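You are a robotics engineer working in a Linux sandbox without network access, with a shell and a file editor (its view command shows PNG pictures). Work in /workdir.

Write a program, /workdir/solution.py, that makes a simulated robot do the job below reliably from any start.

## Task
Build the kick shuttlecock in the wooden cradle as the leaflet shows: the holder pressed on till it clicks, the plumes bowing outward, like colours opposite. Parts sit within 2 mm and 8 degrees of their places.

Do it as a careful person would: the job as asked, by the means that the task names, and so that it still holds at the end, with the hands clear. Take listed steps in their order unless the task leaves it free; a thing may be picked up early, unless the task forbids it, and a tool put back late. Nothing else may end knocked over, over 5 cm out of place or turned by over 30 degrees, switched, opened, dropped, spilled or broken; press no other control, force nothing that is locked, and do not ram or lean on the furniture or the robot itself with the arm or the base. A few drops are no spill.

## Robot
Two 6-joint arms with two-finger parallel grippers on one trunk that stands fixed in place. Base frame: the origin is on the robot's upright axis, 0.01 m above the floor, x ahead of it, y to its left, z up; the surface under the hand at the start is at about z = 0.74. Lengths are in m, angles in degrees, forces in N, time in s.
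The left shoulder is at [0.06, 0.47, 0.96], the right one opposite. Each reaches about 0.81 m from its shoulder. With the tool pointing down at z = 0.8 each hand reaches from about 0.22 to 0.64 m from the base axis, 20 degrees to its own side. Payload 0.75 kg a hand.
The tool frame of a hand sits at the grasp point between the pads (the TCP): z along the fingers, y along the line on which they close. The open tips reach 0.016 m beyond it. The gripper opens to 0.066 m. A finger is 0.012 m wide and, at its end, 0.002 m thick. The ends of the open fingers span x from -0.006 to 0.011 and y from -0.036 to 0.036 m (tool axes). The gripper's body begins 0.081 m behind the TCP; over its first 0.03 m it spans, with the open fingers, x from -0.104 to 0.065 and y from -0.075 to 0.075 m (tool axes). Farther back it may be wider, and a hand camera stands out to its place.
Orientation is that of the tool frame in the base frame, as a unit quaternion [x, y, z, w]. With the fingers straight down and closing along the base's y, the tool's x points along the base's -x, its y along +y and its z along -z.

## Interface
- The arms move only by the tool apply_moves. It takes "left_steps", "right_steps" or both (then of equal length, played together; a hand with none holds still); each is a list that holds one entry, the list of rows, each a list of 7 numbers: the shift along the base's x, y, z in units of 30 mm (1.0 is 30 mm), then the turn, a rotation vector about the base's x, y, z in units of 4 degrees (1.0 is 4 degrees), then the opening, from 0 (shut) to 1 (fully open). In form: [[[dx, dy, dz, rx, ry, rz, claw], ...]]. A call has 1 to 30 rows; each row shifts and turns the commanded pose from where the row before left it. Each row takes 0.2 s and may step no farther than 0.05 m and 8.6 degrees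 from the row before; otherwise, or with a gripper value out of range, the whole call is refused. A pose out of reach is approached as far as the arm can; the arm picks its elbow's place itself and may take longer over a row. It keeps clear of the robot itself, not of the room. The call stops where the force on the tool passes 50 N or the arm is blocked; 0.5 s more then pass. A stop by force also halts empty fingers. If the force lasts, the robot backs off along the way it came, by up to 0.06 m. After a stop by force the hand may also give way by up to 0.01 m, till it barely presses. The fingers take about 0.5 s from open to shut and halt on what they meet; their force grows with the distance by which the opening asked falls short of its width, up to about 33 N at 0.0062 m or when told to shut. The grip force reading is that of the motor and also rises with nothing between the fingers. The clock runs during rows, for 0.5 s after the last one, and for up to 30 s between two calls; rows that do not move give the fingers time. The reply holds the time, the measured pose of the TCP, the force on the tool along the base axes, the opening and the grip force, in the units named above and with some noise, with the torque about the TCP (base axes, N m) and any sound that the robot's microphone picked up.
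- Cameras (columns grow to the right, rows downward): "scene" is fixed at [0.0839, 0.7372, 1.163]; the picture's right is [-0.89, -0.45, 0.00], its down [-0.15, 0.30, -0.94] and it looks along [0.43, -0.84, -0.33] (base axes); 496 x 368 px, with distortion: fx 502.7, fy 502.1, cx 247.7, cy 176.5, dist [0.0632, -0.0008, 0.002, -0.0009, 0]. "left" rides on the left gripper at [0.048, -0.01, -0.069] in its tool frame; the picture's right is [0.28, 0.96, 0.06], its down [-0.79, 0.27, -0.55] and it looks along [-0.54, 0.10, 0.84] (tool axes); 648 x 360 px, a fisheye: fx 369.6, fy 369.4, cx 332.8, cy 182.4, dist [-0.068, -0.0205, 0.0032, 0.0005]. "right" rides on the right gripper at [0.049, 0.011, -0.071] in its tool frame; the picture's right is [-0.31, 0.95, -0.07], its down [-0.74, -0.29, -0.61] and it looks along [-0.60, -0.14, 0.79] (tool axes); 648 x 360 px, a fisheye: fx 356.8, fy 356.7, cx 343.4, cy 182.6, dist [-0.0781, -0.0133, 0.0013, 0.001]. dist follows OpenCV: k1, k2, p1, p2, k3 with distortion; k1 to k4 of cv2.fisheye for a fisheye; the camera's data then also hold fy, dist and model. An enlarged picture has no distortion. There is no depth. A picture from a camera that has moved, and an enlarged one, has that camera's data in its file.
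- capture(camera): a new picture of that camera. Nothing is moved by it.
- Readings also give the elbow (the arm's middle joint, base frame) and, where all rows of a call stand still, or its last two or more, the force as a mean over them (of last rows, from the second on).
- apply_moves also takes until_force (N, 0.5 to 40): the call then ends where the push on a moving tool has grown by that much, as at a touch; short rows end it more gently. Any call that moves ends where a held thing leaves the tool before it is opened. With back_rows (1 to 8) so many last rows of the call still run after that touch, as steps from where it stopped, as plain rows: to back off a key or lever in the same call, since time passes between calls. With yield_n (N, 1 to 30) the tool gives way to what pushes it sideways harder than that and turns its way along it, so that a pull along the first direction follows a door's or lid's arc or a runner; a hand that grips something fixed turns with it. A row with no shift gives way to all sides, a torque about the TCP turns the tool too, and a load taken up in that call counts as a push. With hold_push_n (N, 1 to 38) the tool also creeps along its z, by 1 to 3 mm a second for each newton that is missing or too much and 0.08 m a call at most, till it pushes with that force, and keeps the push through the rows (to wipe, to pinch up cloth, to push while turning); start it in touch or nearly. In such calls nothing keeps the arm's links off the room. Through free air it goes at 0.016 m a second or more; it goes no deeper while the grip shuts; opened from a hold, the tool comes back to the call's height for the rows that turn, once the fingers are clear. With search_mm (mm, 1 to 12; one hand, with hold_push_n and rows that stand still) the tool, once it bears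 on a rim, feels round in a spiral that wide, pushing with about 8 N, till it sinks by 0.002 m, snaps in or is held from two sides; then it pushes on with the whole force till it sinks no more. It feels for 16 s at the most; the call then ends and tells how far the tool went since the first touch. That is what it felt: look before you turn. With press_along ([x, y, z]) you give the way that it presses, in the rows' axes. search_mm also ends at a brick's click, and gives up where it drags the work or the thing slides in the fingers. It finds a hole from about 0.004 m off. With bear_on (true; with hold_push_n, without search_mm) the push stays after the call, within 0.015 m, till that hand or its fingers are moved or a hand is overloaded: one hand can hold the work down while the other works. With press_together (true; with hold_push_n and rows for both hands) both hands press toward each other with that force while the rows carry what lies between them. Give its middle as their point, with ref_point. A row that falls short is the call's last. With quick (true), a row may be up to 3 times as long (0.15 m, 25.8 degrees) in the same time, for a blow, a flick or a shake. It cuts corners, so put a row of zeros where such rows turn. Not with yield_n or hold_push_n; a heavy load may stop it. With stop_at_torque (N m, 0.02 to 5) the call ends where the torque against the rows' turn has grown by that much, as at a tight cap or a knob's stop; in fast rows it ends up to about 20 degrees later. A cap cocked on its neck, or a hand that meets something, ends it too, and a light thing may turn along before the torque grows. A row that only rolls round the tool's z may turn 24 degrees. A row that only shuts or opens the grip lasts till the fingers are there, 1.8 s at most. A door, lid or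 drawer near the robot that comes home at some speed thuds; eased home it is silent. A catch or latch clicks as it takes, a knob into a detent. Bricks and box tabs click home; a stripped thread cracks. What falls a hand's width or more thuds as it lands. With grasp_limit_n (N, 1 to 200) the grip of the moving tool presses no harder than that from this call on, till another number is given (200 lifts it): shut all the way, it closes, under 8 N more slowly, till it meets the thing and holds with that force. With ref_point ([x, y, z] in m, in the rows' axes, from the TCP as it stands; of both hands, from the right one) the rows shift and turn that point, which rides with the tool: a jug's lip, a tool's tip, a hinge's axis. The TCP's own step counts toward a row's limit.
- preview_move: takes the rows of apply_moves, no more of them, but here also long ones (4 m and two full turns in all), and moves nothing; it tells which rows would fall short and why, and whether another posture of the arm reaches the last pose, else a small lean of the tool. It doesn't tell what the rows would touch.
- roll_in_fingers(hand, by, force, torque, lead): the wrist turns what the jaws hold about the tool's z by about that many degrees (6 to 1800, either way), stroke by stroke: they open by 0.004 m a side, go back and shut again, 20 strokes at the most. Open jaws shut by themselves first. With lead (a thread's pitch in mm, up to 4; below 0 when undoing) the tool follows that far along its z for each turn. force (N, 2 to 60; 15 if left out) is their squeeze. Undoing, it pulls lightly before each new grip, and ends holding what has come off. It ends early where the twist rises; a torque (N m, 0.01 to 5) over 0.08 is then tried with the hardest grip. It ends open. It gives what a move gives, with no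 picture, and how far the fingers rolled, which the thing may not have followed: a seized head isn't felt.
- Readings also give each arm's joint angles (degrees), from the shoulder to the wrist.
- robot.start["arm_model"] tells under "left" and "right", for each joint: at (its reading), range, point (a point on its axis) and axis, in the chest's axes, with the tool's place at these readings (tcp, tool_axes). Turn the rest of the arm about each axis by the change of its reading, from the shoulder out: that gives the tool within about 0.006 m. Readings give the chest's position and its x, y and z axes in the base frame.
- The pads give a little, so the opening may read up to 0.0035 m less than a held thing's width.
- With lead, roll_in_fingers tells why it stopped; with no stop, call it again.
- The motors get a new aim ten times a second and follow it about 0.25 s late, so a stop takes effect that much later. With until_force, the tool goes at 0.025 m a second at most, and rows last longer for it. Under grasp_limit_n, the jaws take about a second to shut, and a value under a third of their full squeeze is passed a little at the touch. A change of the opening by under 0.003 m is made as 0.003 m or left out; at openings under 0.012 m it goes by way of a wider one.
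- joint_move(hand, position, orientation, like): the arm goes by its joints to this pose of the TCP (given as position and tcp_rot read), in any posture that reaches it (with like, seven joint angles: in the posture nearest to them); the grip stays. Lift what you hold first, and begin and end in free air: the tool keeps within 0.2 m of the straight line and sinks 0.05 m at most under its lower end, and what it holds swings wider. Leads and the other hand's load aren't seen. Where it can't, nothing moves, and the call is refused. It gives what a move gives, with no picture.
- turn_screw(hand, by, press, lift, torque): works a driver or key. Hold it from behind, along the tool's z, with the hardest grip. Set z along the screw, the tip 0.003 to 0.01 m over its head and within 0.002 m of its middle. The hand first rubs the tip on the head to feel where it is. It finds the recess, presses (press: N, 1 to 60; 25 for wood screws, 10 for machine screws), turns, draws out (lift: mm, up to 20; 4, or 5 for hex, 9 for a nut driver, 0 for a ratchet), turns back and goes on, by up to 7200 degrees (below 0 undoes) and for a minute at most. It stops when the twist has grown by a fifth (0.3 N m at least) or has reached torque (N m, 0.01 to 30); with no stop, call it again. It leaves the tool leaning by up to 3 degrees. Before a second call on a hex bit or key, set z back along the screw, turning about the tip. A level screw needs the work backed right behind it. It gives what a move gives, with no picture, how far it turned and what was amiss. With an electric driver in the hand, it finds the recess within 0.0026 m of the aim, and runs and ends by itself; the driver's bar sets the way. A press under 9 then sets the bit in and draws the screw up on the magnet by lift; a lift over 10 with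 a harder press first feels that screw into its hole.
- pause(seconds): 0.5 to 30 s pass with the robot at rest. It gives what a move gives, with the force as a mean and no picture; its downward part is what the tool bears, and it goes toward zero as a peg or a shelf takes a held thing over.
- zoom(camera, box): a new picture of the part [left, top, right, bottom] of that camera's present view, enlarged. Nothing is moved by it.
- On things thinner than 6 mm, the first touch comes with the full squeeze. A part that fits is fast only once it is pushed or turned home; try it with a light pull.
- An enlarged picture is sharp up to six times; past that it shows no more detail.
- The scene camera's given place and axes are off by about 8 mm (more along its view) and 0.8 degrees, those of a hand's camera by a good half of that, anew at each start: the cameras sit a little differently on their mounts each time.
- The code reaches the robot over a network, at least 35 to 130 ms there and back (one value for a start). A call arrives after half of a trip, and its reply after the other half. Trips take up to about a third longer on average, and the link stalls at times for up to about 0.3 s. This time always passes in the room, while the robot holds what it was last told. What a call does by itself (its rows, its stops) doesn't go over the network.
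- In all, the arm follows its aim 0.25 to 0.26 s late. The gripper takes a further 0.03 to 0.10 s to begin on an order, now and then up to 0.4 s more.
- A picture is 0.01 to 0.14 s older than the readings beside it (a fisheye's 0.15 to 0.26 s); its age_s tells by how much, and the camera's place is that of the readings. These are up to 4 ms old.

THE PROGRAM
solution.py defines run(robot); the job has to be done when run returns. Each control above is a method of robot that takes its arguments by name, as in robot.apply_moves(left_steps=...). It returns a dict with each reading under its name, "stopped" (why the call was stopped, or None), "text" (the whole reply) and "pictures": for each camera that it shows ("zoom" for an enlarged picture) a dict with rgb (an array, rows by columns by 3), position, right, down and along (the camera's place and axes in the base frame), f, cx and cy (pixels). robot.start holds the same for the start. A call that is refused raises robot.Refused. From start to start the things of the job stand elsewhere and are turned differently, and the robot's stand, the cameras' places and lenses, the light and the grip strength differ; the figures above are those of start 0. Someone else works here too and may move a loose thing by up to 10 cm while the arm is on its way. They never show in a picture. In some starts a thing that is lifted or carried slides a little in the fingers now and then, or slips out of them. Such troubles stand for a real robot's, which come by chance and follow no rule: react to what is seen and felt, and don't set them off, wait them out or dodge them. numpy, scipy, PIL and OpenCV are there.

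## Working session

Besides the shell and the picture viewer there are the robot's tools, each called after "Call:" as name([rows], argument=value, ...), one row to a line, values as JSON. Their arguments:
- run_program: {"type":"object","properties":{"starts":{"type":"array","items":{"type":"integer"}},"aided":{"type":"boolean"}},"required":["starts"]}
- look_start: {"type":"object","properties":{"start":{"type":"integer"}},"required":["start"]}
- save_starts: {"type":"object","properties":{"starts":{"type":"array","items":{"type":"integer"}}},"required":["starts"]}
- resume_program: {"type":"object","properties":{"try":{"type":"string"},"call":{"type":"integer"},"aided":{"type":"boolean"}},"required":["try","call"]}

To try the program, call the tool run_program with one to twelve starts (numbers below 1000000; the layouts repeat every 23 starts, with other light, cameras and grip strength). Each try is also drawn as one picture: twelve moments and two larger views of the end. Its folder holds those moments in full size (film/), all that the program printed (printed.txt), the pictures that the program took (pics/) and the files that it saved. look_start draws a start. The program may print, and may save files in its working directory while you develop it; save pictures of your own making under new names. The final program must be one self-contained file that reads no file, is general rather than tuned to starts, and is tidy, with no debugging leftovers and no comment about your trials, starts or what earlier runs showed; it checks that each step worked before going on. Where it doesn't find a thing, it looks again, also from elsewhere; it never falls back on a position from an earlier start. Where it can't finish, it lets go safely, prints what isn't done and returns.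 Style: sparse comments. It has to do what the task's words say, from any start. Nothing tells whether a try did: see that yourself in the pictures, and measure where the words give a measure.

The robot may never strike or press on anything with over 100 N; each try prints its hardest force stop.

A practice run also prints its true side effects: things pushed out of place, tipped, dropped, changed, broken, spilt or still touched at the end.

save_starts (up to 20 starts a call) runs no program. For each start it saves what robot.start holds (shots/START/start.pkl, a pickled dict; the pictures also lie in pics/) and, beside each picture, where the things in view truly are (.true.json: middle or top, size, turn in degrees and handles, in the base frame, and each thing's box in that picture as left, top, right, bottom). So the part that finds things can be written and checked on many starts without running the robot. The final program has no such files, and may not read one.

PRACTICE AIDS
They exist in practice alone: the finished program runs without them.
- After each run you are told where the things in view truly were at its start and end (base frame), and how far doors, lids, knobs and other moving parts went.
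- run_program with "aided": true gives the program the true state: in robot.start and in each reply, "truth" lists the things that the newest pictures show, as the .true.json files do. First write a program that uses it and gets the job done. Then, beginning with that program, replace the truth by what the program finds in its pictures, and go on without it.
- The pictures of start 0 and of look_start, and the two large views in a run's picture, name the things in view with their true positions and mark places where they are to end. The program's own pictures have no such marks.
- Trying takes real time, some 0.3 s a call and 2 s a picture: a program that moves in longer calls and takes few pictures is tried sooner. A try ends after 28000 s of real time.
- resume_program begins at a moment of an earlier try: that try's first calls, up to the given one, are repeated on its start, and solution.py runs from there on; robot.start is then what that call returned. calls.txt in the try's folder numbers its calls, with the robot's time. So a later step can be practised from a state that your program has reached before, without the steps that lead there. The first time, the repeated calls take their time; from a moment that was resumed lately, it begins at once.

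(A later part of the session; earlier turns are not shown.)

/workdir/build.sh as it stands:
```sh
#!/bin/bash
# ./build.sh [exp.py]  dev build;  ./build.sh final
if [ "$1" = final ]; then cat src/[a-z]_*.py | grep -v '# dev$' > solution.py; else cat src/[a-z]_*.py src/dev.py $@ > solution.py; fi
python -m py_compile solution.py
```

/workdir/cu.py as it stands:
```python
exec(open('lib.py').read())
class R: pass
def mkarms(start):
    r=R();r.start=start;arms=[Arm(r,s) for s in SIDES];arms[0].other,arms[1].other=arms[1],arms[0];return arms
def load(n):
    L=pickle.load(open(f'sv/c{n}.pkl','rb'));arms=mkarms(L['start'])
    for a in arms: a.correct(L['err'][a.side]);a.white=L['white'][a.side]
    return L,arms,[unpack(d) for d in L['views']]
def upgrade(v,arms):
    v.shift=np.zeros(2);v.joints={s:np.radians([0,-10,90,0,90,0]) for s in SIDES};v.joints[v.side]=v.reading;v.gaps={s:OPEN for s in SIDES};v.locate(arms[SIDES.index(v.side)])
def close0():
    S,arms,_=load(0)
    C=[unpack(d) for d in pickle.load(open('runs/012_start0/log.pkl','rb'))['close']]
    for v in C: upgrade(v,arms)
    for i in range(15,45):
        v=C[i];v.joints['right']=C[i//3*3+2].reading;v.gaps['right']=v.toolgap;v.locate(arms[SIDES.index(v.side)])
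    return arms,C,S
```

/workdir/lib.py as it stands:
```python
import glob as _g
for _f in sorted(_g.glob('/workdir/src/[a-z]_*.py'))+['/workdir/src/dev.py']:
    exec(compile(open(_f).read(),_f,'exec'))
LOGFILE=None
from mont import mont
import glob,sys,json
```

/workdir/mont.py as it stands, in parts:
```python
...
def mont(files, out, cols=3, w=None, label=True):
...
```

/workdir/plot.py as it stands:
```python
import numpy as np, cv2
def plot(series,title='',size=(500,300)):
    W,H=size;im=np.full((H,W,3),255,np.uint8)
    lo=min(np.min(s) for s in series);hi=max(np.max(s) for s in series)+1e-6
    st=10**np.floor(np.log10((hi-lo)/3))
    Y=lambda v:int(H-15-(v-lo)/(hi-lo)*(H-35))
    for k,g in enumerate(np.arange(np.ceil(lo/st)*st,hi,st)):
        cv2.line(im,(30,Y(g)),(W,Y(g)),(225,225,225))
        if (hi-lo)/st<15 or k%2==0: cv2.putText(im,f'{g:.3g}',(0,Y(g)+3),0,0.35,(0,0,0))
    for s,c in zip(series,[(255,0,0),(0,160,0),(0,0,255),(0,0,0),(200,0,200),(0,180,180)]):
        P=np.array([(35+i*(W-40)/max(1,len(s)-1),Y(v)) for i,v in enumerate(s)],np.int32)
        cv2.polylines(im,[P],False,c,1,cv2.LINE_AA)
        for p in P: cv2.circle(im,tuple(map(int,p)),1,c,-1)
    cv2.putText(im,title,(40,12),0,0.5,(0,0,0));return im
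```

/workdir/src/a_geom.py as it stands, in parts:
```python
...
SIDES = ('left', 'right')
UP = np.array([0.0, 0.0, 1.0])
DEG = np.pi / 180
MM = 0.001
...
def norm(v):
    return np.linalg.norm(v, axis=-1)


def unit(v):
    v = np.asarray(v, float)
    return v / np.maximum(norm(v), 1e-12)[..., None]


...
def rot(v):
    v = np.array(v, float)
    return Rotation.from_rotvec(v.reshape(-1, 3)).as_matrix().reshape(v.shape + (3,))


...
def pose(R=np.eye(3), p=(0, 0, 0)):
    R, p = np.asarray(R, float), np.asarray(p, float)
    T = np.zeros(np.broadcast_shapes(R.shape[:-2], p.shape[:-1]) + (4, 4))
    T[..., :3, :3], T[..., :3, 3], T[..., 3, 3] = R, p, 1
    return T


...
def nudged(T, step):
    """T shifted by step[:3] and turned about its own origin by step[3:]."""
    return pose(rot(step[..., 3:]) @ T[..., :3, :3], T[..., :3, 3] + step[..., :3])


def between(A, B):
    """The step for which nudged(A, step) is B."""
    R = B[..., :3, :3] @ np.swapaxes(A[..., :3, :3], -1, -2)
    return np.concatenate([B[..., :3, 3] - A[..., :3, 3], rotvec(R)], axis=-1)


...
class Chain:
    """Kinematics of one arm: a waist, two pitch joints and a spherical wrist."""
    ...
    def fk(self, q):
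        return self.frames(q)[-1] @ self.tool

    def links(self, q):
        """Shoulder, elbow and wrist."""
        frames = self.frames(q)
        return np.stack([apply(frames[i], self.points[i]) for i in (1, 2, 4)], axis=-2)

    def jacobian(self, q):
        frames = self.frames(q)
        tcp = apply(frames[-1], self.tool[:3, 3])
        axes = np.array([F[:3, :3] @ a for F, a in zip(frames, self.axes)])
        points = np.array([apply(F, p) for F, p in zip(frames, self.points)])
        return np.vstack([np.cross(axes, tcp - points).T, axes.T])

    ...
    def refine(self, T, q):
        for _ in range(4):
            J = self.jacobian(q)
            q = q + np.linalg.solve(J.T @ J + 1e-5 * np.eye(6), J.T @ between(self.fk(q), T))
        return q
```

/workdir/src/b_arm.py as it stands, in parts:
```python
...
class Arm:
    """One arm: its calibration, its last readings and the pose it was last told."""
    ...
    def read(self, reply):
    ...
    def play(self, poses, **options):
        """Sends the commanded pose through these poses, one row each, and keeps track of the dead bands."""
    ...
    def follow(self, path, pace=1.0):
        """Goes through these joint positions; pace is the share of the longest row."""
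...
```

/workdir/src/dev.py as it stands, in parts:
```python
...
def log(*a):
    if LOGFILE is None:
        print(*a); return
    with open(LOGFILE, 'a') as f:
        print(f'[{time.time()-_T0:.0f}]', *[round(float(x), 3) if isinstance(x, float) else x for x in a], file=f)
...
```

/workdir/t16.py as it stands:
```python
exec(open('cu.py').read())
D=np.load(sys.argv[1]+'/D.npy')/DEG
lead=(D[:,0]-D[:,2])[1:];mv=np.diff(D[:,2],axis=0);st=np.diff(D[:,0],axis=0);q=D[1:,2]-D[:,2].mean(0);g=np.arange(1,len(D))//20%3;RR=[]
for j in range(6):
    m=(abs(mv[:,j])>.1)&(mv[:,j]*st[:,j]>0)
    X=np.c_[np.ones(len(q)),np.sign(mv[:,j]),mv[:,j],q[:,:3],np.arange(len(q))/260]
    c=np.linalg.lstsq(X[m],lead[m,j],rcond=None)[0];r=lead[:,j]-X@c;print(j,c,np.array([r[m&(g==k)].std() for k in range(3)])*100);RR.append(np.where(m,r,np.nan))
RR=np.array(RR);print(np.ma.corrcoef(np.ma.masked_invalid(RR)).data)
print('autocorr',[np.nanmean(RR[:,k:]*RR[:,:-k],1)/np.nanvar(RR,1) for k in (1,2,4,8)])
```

```bash
cd /workdir && python t16.py runs/019_start0
```

```text
0 [ 0.3   0.21 -0.06 -0.01 -0.    0.01 -0.05] [5.93 4.55 5.31]
1 [-0.55  0.81 -0.05 -0.01  0.04  0.03 -0.03] [7.42 6.34 8.86]
2 [-1.17  0.36 -0.26 -0.03 -0.05 -0.02 -0.12] [21.01 22.76 20.22]
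3 [-1.26  0.02 -0.07 -0.01  0.02  0.01  0.03] [17.69 15.31 19.02]
4 [ 0.47 -0.02 -0.09 -0.01  0.02  0.01  0.1 ] [19.22 17.12 19.57]
5 [ 0.91  0.02 -0.16 -0.01 -0.01 -0.01 -0.12] [22.48 19.12 20.27]
[[ 1.    0.22  0.08 -0.34 -0.03  0.31]
 [ 0.22  1.   -0.6   0.23  0.58 -0.17]
 [ 0.08 -0.6   1.    0.03 -0.52  0.07]
 [-0.34  0.23  0.03  1.    0.2  -0.77]
 [-0.03  0.58 -0.52  0.2   1.   -0.07]
 [ 0.31 -0.17  0.07 -0.77 -0.07  1.  ]]
autocorr [array([0.1 , 0.03, 0.08, 0.25, 0.11, 0.5 ]), array([ 0.25, -0.08,  0.06,  0.27, -0.13,  0.2 ]), array([0.11, 0.03, 0.08, 0.05, 0.05, 0.04]), array([-0.17,  0.4 ,  0.  ,  0.14, -0.09,  0.06])]
```

```bash
cd /workdir && cat > exp/fric.py <<'E'
def run(robot):
    arms=[Arm(robot,s) for s in SIDES];arms[0].other,arms[1].other=arms[1],arms[0]
    a=arms[1];arms[0].follow([np.radians([0,-10,90,0,90,0])])
    q=np.radians([45,48,55,0,45,0]);a.follow([q]);D=[]
    def go(*steps):
        P=[];T=a.command
        for s in steps: T=nudged(T,np.array(s)*np.repeat([MM,DEG],3));P.append(T)
        r=a.play(P+P[-1:]);D.append((a.chain.refine(a.command,q),a.q,a.q,np.radians(r['right_joint angles'])[Chain.USED],np.r_[a.force,r['right_torque']]))
    go([-10,0,0,0,0,0])
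    for k in range(59): go([-.1,0,0,0,0,0])
    for k in range(10): go([10,0,0,0,0,0],[0]*6,[-10,0,0,0,0,0])
    for k in range(10): go([0,0,.3,0,0,0],[0]*6,[0,0,-.3,0,0,0])
    for k in range(10): go([0,0,0,0,0,2],[0]*6,[0,0,0,0,0,-2])
    for k in range(10): go([0]*6)
    for k in range(40): go([0,0,0,0,0,-.1])
    for k in range(40): go([-.5,0,0,0,0,0])
    np.save('D.npy',np.array(D))
E
./build.sh exp/fric.py; cat > t16.py <<'E'
exec(open('cu.py').read())
from plot import plot
D=np.load(sys.argv[1]+'/D.npy')/DEG
mont([plot(((D[a:b,1]-D[a,1])-(D[a:b,0]-D[a,0])*k).T,t,(800,400)) for a,b,t,k in ((0,60,'x .1',0),(59,100,'repeat',0),(99,140,'rz .1',0),(140,180,'x .5 lag',1))],'v/m.png',2)
E
```

```text
(no output)
```

Call:
run_program(starts=[0], aided=true)

```text
start 0: the program ran to its end; ended at 202 s after 182 calls; force stops 0; side effects: none; picture: runs/020_start0/film.png
truly, at the start (base frame, m): rubber foot middle [0.358, -0.084, 0.753], turned -109.0 degrees; steel washer middle [0.487, 0.064, 0.758], turned -73.0 degrees; red disc middle [0.418, 0.065, 0.759], turned 81.0 degrees; yellow disc middle [0.556, 0.064, 0.759], turned -72.0 degrees; pink plume middle [0.586, -0.059, 0.743], turned 7.0 degrees; green plume middle [0.415, 0.192, 0.743], turned 28.0 degrees; pink plume middle [0.646, -0.075, 0.743], turned -14.0 degrees; green plume middle [0.669, -0.19, 0.743], turned 123.0 degrees; feather holder middle [0.274, -0.198, 0.753], turned 111.0 degrees; peg board middle [0.493, 0.065, 0.752], turned -90.0 degrees; feather block middle [0.504, -0.173, 0.751], turned -110.0 degrees; tension disc middle [0.533, 0.152, 0.76], turned 95.0 degrees; tension disc middle [0.527, 0.215, 0.76], turned 95.0 degrees; tension buffer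 middle [0.602, 0.159, 0.754], turned 95.0 degrees; brass pillar middle [0.596, 0.222, 0.762], turned 95.0 degrees; parts board middle [0.604, 0.191, 0.753], turned -85.0 degrees
truly, at the end (base frame, m): rubber foot middle [0.358, -0.084, 0.753], turned -109.0 degrees; steel washer middle [0.487, 0.064, 0.758], turned -73.0 degrees; red disc middle [0.418, 0.065, 0.759], turned 81.0 degrees; yellow disc middle [0.556, 0.064, 0.759], turned -72.0 degrees; pink plume middle [0.586, -0.059, 0.743], turned 7.0 degrees; green plume middle [0.415, 0.192, 0.743], turned 28.0 degrees; pink plume middle [0.646, -0.075, 0.743], turned -14.0 degrees; green plume middle [0.669, -0.19, 0.743], turned 123.0 degrees; feather holder middle [0.274, -0.198, 0.753], turned 111.0 degrees; peg board middle [0.493, 0.065, 0.752], turned -90.0 degrees; tension disc middle [0.533, 0.152, 0.76], turned 95.0 degrees; feather block middle [0.504, -0.173, 0.751], turned -110.0 degrees; tension buffer middle [0.602, 0.159, 0.754], turned 95.0 degrees; tension disc middle [0.527, 0.215, 0.76], turned 95.0 degrees; parts board middle [0.604, 0.191, 0.753], turned -85.0 degrees; thread guide middle [0.677, 0.166, 0.778], turned 95.0 degrees
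```

```bash
cd /workdir && python t16.py runs/020_start0
```

```text
(no output)
```

View /workdir/v/m.png

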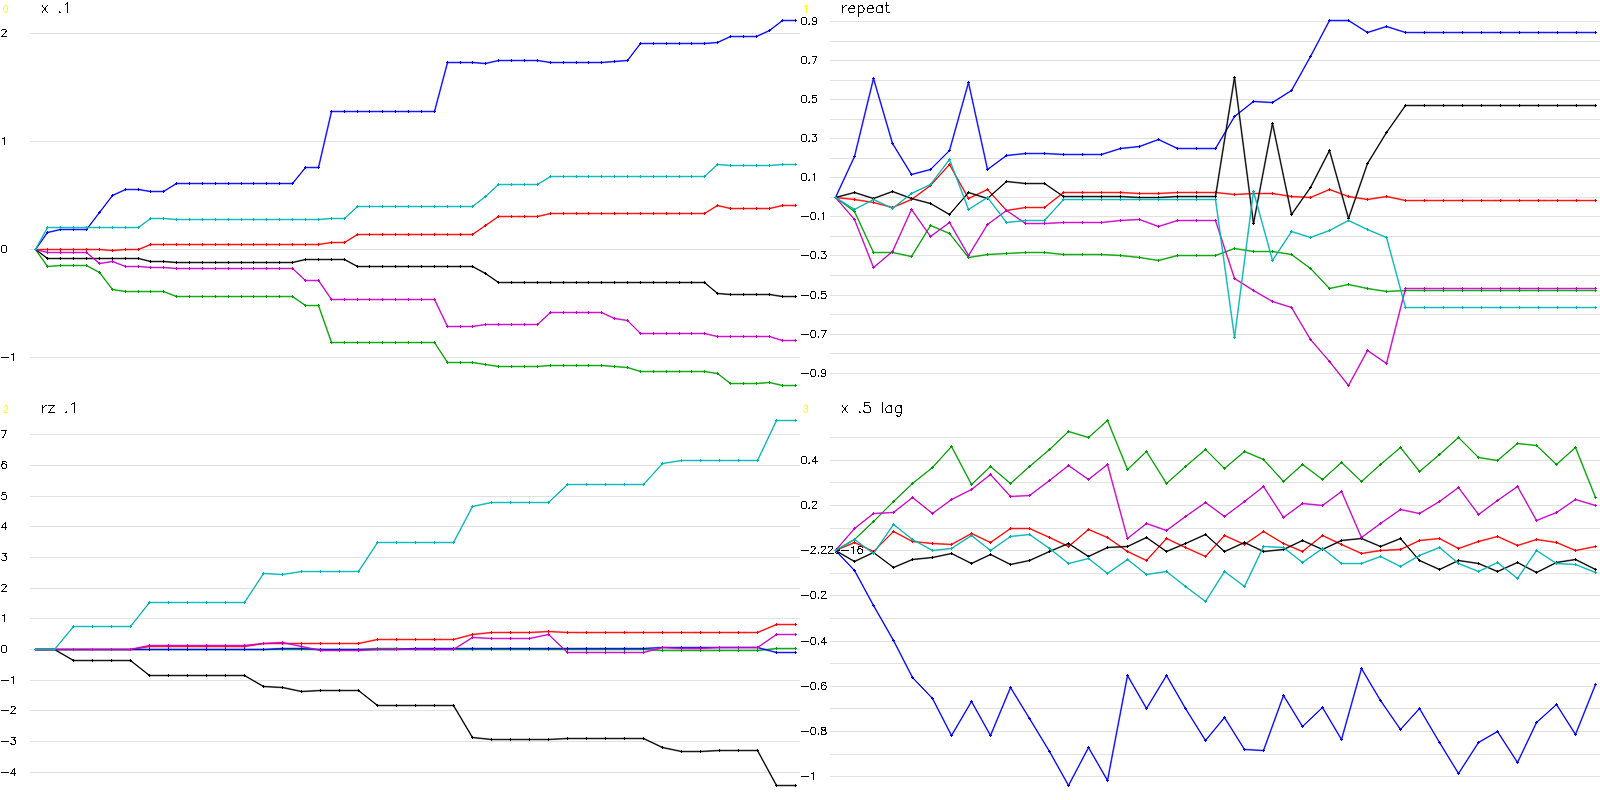

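```bash
cd /workdir
cat > exp/fric.py <<'E'
def run(robot):
    arms=[Arm(robot,s) for s in SIDES];arms[0].other,arms[1].other=arms[1],arms[0]
    a=arms[1];arms[0].follow([np.radians([0,-10,90,0,90,0])])
    rng=np.random.default_rng(0);D=[];rows=[];f=robot.apply_moves
    class W:
        start=robot.start
        def apply_moves(s,**k): rows.extend(k['right_steps'][0]);return f(**k)
    a.robot=W()
    while len(D)<70:
        q=np.radians(rng.uniform([10,-20,30,-90,20,-150],[60,60,110,90,110,150]))
        P=a.chain.fk(np.linspace(a.q,q,20))[:,:3,3]
        if P[:,2].min()<.92 or P[:,0].max()>.62 or P[:,0].min()<.28: continue
        a.follow([q]);D.append((len(rows),a.q,q))
    pickle.dump((D,rows),open('D.pkl','wb'))
E
./build.sh exp/fric.py; cat > t16.py <<'E'
exec(open('cu.py').read())
from plot import plot
ims=[]
for n in (0,2):
 L=pickle.load(open(f'sv/c{n}.pkl','rb'));a=mkarms(L['start'])[1];D,rows=pickle.load(open(f'runs/021_start{n}/D.pkl','rb'));rows=np.array(rows);Q=np.array([d[1] for d in D]);I=np.array([d[0] for d in D])-1
 for name,f in (('rv',lambda v:rot(v)),('xyz',lambda v:Rotation.from_euler('xyz',v).as_matrix()),('XYZ',lambda v:Rotation.from_euler('XYZ',v).as_matrix())):
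  T=a.chain.tool;C=[]
  for r in rows: T=pose(f(r[3:6]*4*DEG)@T[:3,:3],T[:3,3]+r[:3]*.03);C.append(T)
  e=between(np.array(C)[I],a.chain.fk(Q))/np.repeat([MM,DEG],3);print(n,name,e.mean(0),e.std(0))
  if name=='rv': ims+=[plot(e[:,:3].T,'pos'),plot(e[:,3:].T,'rot')]
mont(ims,'v/m.png',2)
E
```

```text
(no output)
```

Call:
run_program(starts=[0,2], aided=true)

```text
start 0: the simulator could not run this start; take another

start 2: the program crashed; ended at 242 s after 55 calls; force stops 0; side effects: none; picture: runs/021_start2/film.png
truly, at the start (base frame, m): rubber foot middle [0.503, 0.018, 0.762], turned -94.0 degrees; steel washer middle [0.465, 0.093, 0.768], turned 125.0 degrees; red disc middle [0.398, 0.092, 0.768], turned 106.0 degrees; yellow disc middle [0.533, 0.095, 0.768], turned 99.0 degrees; pink plume middle [0.586, -0.189, 0.755], turned 61.0 degrees; green plume middle [0.265, -0.129, 0.755], turned 133.0 degrees; pink plume middle [0.34, 0.03, 0.755], turned -150.0 degrees; green plume middle [0.49, -0.072, 0.755], turned 81.0 degrees; feather holder middle [0.3, 0.106, 0.762], turned 52.0 degrees; feather block middle [0.398, -0.156, 0.76], turned -98.0 degrees; peg board middle [0.471, 0.093, 0.761], turned -89.0 degrees; tension disc middle [0.567, 0.215, 0.769], turned 95.0 degrees; tension disc middle [0.562, 0.276, 0.769], turned 95.0 degrees; tension buffer middle [0.634, 0.221, 0.764], turned 95.0 degrees; brass pillar middle [0.629, 0.282, 0.773], turned 95.0 degrees; parts board middle [0.636, 0.252, 0.762], turned -85.0 degrees
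truly, at the end (base frame, m): rubber foot middle [0.503, 0.018, 0.762], turned -94.0 degrees; steel washer middle [0.465, 0.093, 0.768], turned 125.0 degrees; red disc middle [0.398, 0.092, 0.768], turned 106.0 degrees; yellow disc middle [0.533, 0.095, 0.768], turned 99.0 degrees; pink plume middle [0.586, -0.189, 0.755], turned 61.0 degrees; green plume middle [0.265, -0.129, 0.755], turned 133.0 degrees; pink plume middle [0.34, 0.03, 0.755], turned -150.0 degrees; green plume middle [0.49, -0.072, 0.755], turned 81.0 degrees; feather holder middle [0.3, 0.106, 0.762], turned 52.0 degrees; tension disc middle [0.562, 0.276, 0.769], turned 95.0 degrees
Traceback (most recent call last):
  File "solution.py", line 969, in run
    a.follow([q]);D.append((len(rows),a.q,q))
    ~~~~~~~~^^^^^
  File "solution.py", line 302, in follow
    self.play(list(fine[np.searchsorted(length, marks)]) + [fine[-1]] * 3)
    ~~~~~~~~~^^^^^^^^^^^^^^^^^^^^^^^^^^^^^^^^^^^^^^^^^^^^^^^^^^^^^^^^^^^^^
  File "solution.py", line 273, in play
    reply = self.robot.apply_moves(**{self.side + '_steps': [rows]}, **options)
  File "solution.py", line 963, in apply_moves
    def apply_moves(s,**k): rows.extend(k['right_steps'][0]);return f(**k)
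                                                                    ~^^^^^
Refused: row 1 steps farther than a row can; nothing moved
```

```bash
cd /workdir && python t16.py
```

```text
Traceback (most recent call last):
  File "/workdir/t16.py", line 5, in <module>
    L=pickle.load(open(f'sv/c{n}.pkl','rb'));a=mkarms(L['start'])[1];D,rows=pickle.load(open(f'runs/021_start{n}/D.pkl','rb'));rows=np.array(rows);Q=np.array([d[1] for d in D]);I=np.array([d[0] for d in D])-1
                                                                                        ~~~~^^^^^^^^^^^^^^^^^^^^^^^^^^^^^^^^^
FileNotFoundError: [Errno 2] No such file or directory: 'runs/021_start0/D.pkl'
```

```bash
cd /workdir && ls runs | tail -8 && ls runs/021_start2 && tail -8 runs/021_start2/calls.txt
```

```text
016_start2
017_start0
018_start0
018_start2
019_start0
020_start0
021_start0
021_start2
calls.txt
film
film.png
pics
printed.txt
solution.py
47 215.6 s apply_moves
48 222.2 s apply_moves
49 223.0 s apply_moves
50 227.4 s apply_moves
51 229.9 s apply_moves
52 236.5 s apply_moves
53 239.3 s apply_moves
54 241.7 s apply_moves
```

View /workdir/runs/021_start2/film.png

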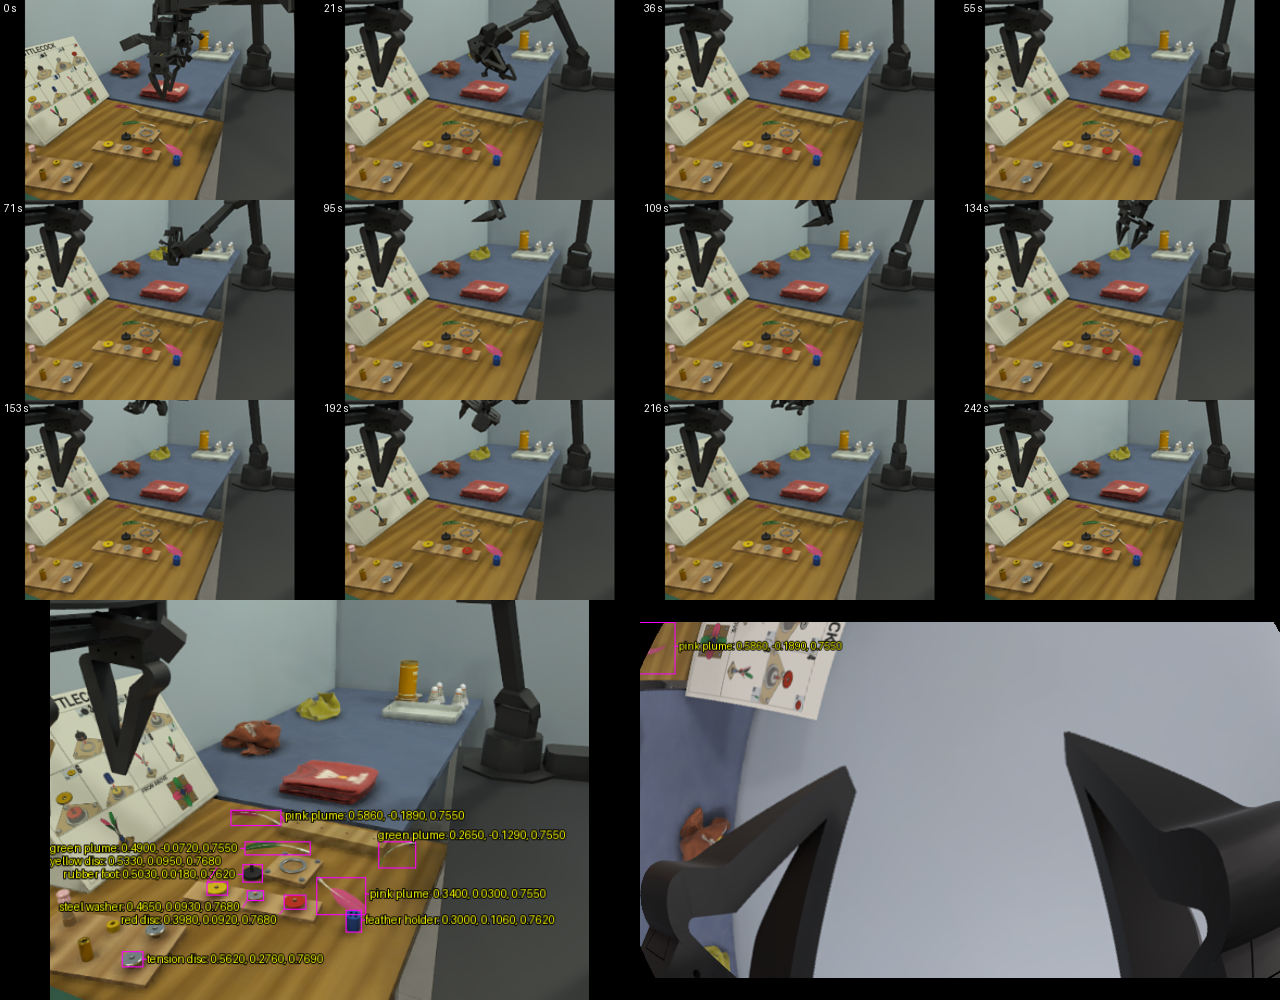

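```bash
cd /workdir && python - <<'E'
s=open('exp/fric.py').read()
s=s.replace("""        a.follow([q]);D.append((len(rows),a.q,q))
    pickle.dump((D,rows),open('D.pkl','wb'))""","""        a.follow([q]);D.append((len(rows),a.q,q));log(q/DEG,(a.q-q)/DEG)
        pickle.dump((D,rows),open('D.pkl','wb'))
        if abs(a.q-q).max()>25*DEG: break""").replace("return f(**k)","r=f(**k);log(r['text'].split('time:')[0],r['text'].split('chest axes')[1][55:]);return r").replace("len(D)<70","len(D)<50")
open('exp/fric.py','w').write(s)
E
./build.sh exp/fric.py; sed -i 's/021_start/022_start/;s/for n in (0,2)/for n in (1,2)/' t16.py
```

```text
(no output)
```

Call:
run_program(starts=[1,2], aided=true)

```text
start 1: the program ran to its end; ended at 309 s after 69 calls; force stops 0; side effects: none; picture: runs/022_start1/film.png
truly, at the start (base frame, m): rubber foot middle [0.278, -0.188, 0.763], turned -87.0 degrees; steel washer middle [0.432, -0.006, 0.768], turned -91.0 degrees; red disc middle [0.363, 0.007, 0.769], turned -102.0 degrees; yellow disc middle [0.501, -0.018, 0.769], turned 68.0 degrees; pink plume middle [0.46, 0.074, 0.754], turned 66.0 degrees; green plume middle [0.496, -0.153, 0.763], turned 50.0 degrees; pink plume middle [0.339, -0.101, 0.754], turned -174.0 degrees; green plume middle [0.576, -0.126, 0.753], turned 94.0 degrees; feather holder middle [0.272, -0.021, 0.763], turned 48.0 degrees; feather block middle [0.43, -0.223, 0.761], turned -111.0 degrees; peg board middle [0.438, -0.007, 0.762], turned -100.0 degrees; tension disc middle [0.516, 0.15, 0.77], turned 55.0 degrees; tension buffer middle [0.574, 0.108, 0.764], turned 55.0 degrees; tension disc middle [0.554, 0.203, 0.77], turned 55.0 degrees; thread guide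 middle [0.636, 0.064, 0.789], turned 55.0 degrees; parts board middle [0.597, 0.132, 0.763], turned -125.0 degrees
truly, at the end (base frame, m): rubber foot middle [0.278, -0.188, 0.763], turned -87.0 degrees; steel washer middle [0.432, -0.006, 0.768], turned -91.0 degrees; red disc middle [0.363, 0.007, 0.769], turned -102.0 degrees; yellow disc middle [0.501, -0.018, 0.769], turned 68.0 degrees; pink plume middle [0.46, 0.074, 0.754], turned 66.0 degrees; green plume middle [0.496, -0.153, 0.763], turned 50.0 degrees; pink plume middle [0.339, -0.101, 0.754], turned -174.0 degrees; green plume middle [0.576, -0.126, 0.753], turned 94.0 degrees; feather holder middle [0.272, -0.021, 0.763], turned 48.0 degrees; peg board middle [0.438, -0.007, 0.762], turned -100.0 degrees; spool seat middle [0.607, 0.596, 0.755], turned 105.0 degrees

start 2: the program ran to its end; ended at 239 s after 53 calls; force stops 0; side effects: none; picture: runs/022_start2/film.png
truly, at the start (base frame, m): rubber foot middle [0.503, 0.018, 0.762], turned -94.0 degrees; steel washer middle [0.465, 0.093, 0.768], turned 125.0 degrees; red disc middle [0.398, 0.092, 0.768], turned 106.0 degrees; yellow disc middle [0.533, 0.095, 0.768], turned 99.0 degrees; pink plume middle [0.586, -0.189, 0.755], turned 61.0 degrees; green plume middle [0.265, -0.129, 0.755], turned 133.0 degrees; pink plume middle [0.34, 0.03, 0.755], turned -150.0 degrees; green plume middle [0.49, -0.072, 0.755], turned 81.0 degrees; feather holder middle [0.3, 0.106, 0.762], turned 52.0 degrees; feather block middle [0.398, -0.156, 0.76], turned -98.0 degrees; peg board middle [0.471, 0.093, 0.761], turned -89.0 degrees; tension disc middle [0.567, 0.215, 0.769], turned 95.0 degrees; tension disc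 middle [0.562, 0.276, 0.769], turned 95.0 degrees; tension buffer middle [0.634, 0.221, 0.764], turned 95.0 degrees; brass pillar middle [0.629, 0.282, 0.773], turned 95.0 degrees; parts board middle [0.636, 0.252, 0.762], turned -85.0 degrees
truly, at the end (base frame, m): rubber foot middle [0.503, 0.018, 0.762], turned -94.0 degrees; steel washer middle [0.465, 0.093, 0.768], turned 125.0 degrees; red disc middle [0.398, 0.092, 0.768], turned 106.0 degrees; yellow disc middle [0.533, 0.095, 0.768], turned 99.0 degrees; pink plume middle [0.586, -0.189, 0.755], turned 61.0 degrees; green plume middle [0.265, -0.129, 0.755], turned 133.0 degrees; pink plume middle [0.34, 0.03, 0.755], turned -150.0 degrees; green plume middle [0.49, -0.072, 0.755], turned 81.0 degrees; feather holder middle [0.3, 0.106, 0.762], turned 52.0 degrees; tension disc middle [0.562, 0.276, 0.769], turned 95.0 degrees
```

```bash
cd /workdir && python t16.py; grep -v '^\[[0-9]*\] *$' runs/022_start2/log.txt | tail -12 | cut -c1-300
```

```text
1 rv [ 4.13  3.96 -4.57 -0.72  1.11  0.06] [3.94 3.73 4.55 0.82 0.88 0.87]
1 xyz [ 4.13  3.96 -4.57 -3.1   0.02  3.07] [3.94 3.73 4.55 7.06 7.73 6.5 ]
1 XYZ [ 4.13  3.96 -4.57  1.91  2.47 -3.18] [3.94 3.73 4.55 7.58 7.35 6.47]
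2 rv [ 4.32  4.51 -2.3  -1.    1.32  0.06] [4.71 4.22 5.2  1.28 1.55 1.  ]
2 xyz [ 4.32  4.51 -2.3  -2.91  0.72  0.4 ] [4.71 4.22 5.2  6.78 5.98 4.1 ]
2 XYZ [ 4.32  4.51 -2.3   1.21  2.   -0.6 ] [4.71 4.22 5.2  7.01 6.38 4.54]
[73] [31.19 26.9  39.82 78.08 81.56 97.13] [ 0.47  1.1  -2.49 -2.   -0.46  2.53]
[74] [54.84 26.67 33.22 38.07 71.21 97.79] [ 0.37  1.33 -2.08 -1.68  0.81  2.1 ]
[77] [ 47.65  15.14  77.07 -67.08  85.35 -65.98] [ 0.1   2.5  -3.64  1.9   1.67 -2.6 ]
[80] [ 44.81   6.24  44.03  31.46  52.65 -51.03] [-0.52  4.81 -6.29  0.62  4.38  0.89]
[81] [ 57.18  -4.06  70.97 -85.68  34.7  115.03] [-0.52  2.19 -1.7  -0.24 -0.61 -0.33]
[83] [49.46 24.55 47.8  10.39 21.09 63.9 ] [ 0.53  1.24 -1.08 -2.7   0.19  2.88]
[85] [ 45.84  31.68  78.91 -76.73  42.18  22.31] [-0.2  -0.71 -0.2   3.61 -1.44 -3.52]
[87] [ 16.83   5.01  87.27  72.2   50.76 -78.32] [-0.22  2.07 -1.65 -0.5   1.94  1.2 ]
[90] [  51.09   26.8    68.13  -43.89   26.54 -144.63] [ 0.21  1.11 -2.07  1.83  3.68 -1.83]
[92] [ 39.    -4.71 108.04 -70.65  60.69 -31.6 ] [ 0.01  1.06 -2.26  3.4   0.69 -4.06]
[93] [  35.99   14.14   33.25  -55.08  105.05 -101.23] [ -0.18   9.55 -18.85  -1.6    6.97  -8.77]
[98] [ 47.41 -13.07  64.07 -18.58  38.2  131.37] [  1.58  31.06 -62.49   3.16  41.86 -10.28]
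```

```bash
cd /workdir && cat > t16.py <<'E'
exec(open('cu.py').read())
from plot import plot
ims=[];U=np.repeat([MM,DEG],3)
for n in (1,2):
  L=pickle.load(open(f'sv/c{n}.pkl','rb'));a=mkarms(L['start'])[1];D,rows=pickle.load(open(f'runs/022_start{n}/D.pkl','rb'));D=D[:-2];Q=np.array([d[1] for d in D]);C=np.array([d[2] for d in D])
  e=between(a.chain.fk(C),a.chain.fk(Q))/U;S=np.clip(np.diff(np.r_[[a.q],Q],axis=0)/DEG,-1,1);A=[]
  for k,(q,s) in enumerate(zip(Q,S)):
    J=a.chain.jacobian(q)*DEG/U[:,None];l=a.chain.links(q);r=unit((l[2]-l[0])*[1,1,0]);el,wr,tc=(l[1]-l[0])@r,(l[2]-l[0])@r,a.chain.fk(q)[:3,2]@r
    A.append(np.c_[np.eye(6),-J*s,-J[:,1]*s[1]*(wr-.4),J[:,1]*(wr-.4),J[:,1]*tc,J[:,2]*tc,J[:,2]*(wr-el-.3)])
  A=np.array(A);W=np.array([1,1,1,4,4,4]);c=np.linalg.lstsq((A*W[:,None]).reshape(-1,A.shape[2]),(e*W).ravel(),rcond=None)[0];r=e-A@c
  print(n,c[:6],c[6:12],c[12:],r.std(0));ims+=[plot(r[:,:3].T,'pos'),plot(r[:,3:].T,'rot')]
mont(ims,'v/m.png',2)
E
python t16.py
```

```text
1 [ 1.91  2.02 -0.31 -0.47  0.76  0.06] [ 0.33  0.54  0.28  0.3  -0.06  0.27] [ 0.6   3.72  1.06 -0.13 -2.63] [2.33 1.48 2.34 0.68 0.8  0.8 ]
2 [ 1.21  1.16  1.5  -0.62  0.75  0.09] [ 0.25  0.57  0.32  0.37 -0.2   0.2 ] [-0.37  2.49  1.19 -0.46  0.12] [2.27 1.83 2.16 0.64 0.84 0.9 ]
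```

View /workdir/v/m.png

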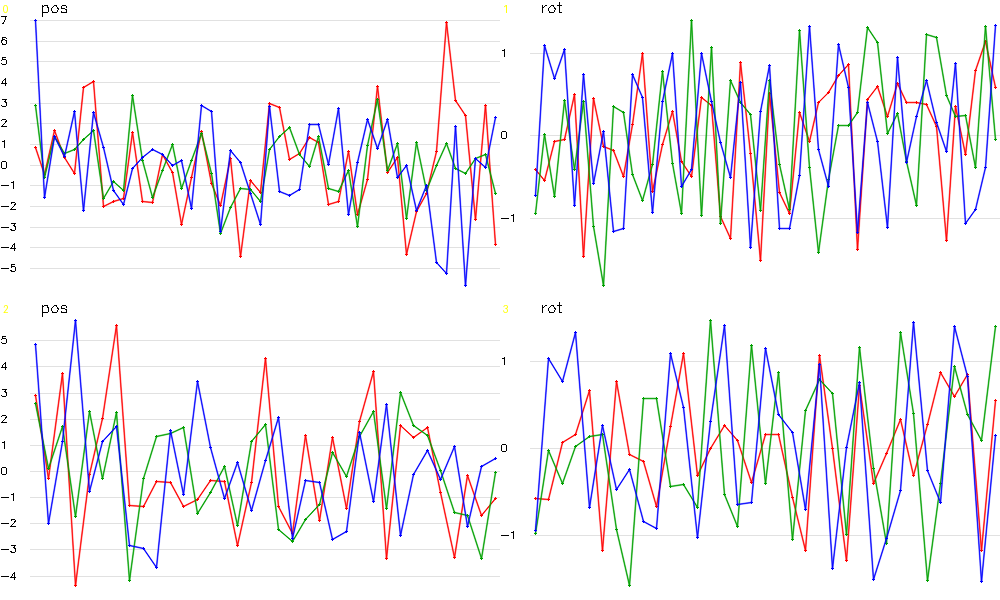

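```bash
cd /workdir && cat > t16.py <<'E'
exec(open('cu.py').read())
U=np.repeat([MM,DEG],3)
for n in (1,2):
  L=pickle.load(open(f'sv/c{n}.pkl','rb'));a=mkarms(L['start'])[1];D,rows=pickle.load(open(f'runs/022_start{n}/D.pkl','rb'));D=D[:-2];Q=np.array([d[1] for d in D]);C=np.array([d[2] for d in D])
  e=between(a.chain.fk(C),a.chain.fk(Q))/U;S=np.clip(np.diff(np.r_[[a.q],Q],axis=0)/DEG,-1,1)
  def sag(q):
    J=a.chain.jacobian(q);ax=J[3:].T;J=J*DEG/U[:,None];l=a.chain.links(q);z=a.chain.fk(q)[:3,2];t=lambda j,v:J[:,j]*(np.cross(v,-UP)@ax[j])
    return np.c_[t(1,l[1]-l[0]),t(1,l[2]-l[1]),t(1,z*.1),t(2,l[2]-l[1]),t(2,z*.1),t(3,z*.1),t(4,z*.1)]
  A=[]
  for k,(q,s) in enumerate(zip(Q,S)):
    J=a.chain.jacobian(q)*DEG/U[:,None];l=a.chain.links(q);wr=norm((l[2]-l[0])[:2]);E=np.eye(6);E[3:,3:]=a.chain.fk(q)[:3,:3]@a.chain.tool[:3,:3].T
    A.append(np.c_[E,-J*s,-J[:,1]*s[1]*(wr-.4),sag(q)-E@sag(a.q)])
  A=np.array(A);W=np.array([1,1,1,4,4,4])
  for free in (1,0):
    A[:,:,:6]*=free
    c=np.linalg.lstsq((A*W[:,None]).reshape(-1,A.shape[2]),(e*W).ravel(),rcond=None)[0];r=e-A@c
    print(n,c[:6],c[6:13],c[13:],r.std(0),sag(a.q)@c[13:])
E
python t16.py
```

```text
1 [ 0.43  1.06 -0.86 -0.02  0.11 -0.04] [0.31 0.5  0.31 0.09 0.1  0.3  1.75] [2.58 3.11 0.81 0.68 3.44 5.17 4.49] [0.99 1.   1.51 0.16 0.22 0.14] [ 0.34  0.29 -9.04 -0.89  1.04 -0.  ]
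1 [ 0. -0.  0.  0.  0.  0.] [0.31 0.51 0.28 0.1  0.13 0.3  1.58] [3.23 1.87 3.5  1.49 0.9  5.51 4.79] [1.05 0.99 1.58 0.17 0.22 0.15] [-0.67 -0.57 -8.16 -0.84  0.99 -0.  ]
2 [-0.03  0.29 -1.48 -0.15  0.15  0.02] [0.22 0.54 0.36 0.17 0.04 0.22 1.16] [1.59 3.23 0.89 1.22 1.25 4.93 3.33] [1.19 0.91 1.38 0.19 0.22 0.13] [ -0.02  -0.03 -11.49  -1.25   0.95  -0.  ]
2 [ 0. -0. -0.  0.  0.  0.] [0.22 0.51 0.32 0.17 0.04 0.22 0.71] [1.81 2.35 2.72 1.43 0.99 5.65 3.66] [1.18 0.91 1.5  0.2  0.23 0.14] [-0.3  -0.39 -9.98 -1.11  0.85 -0.  ]
```

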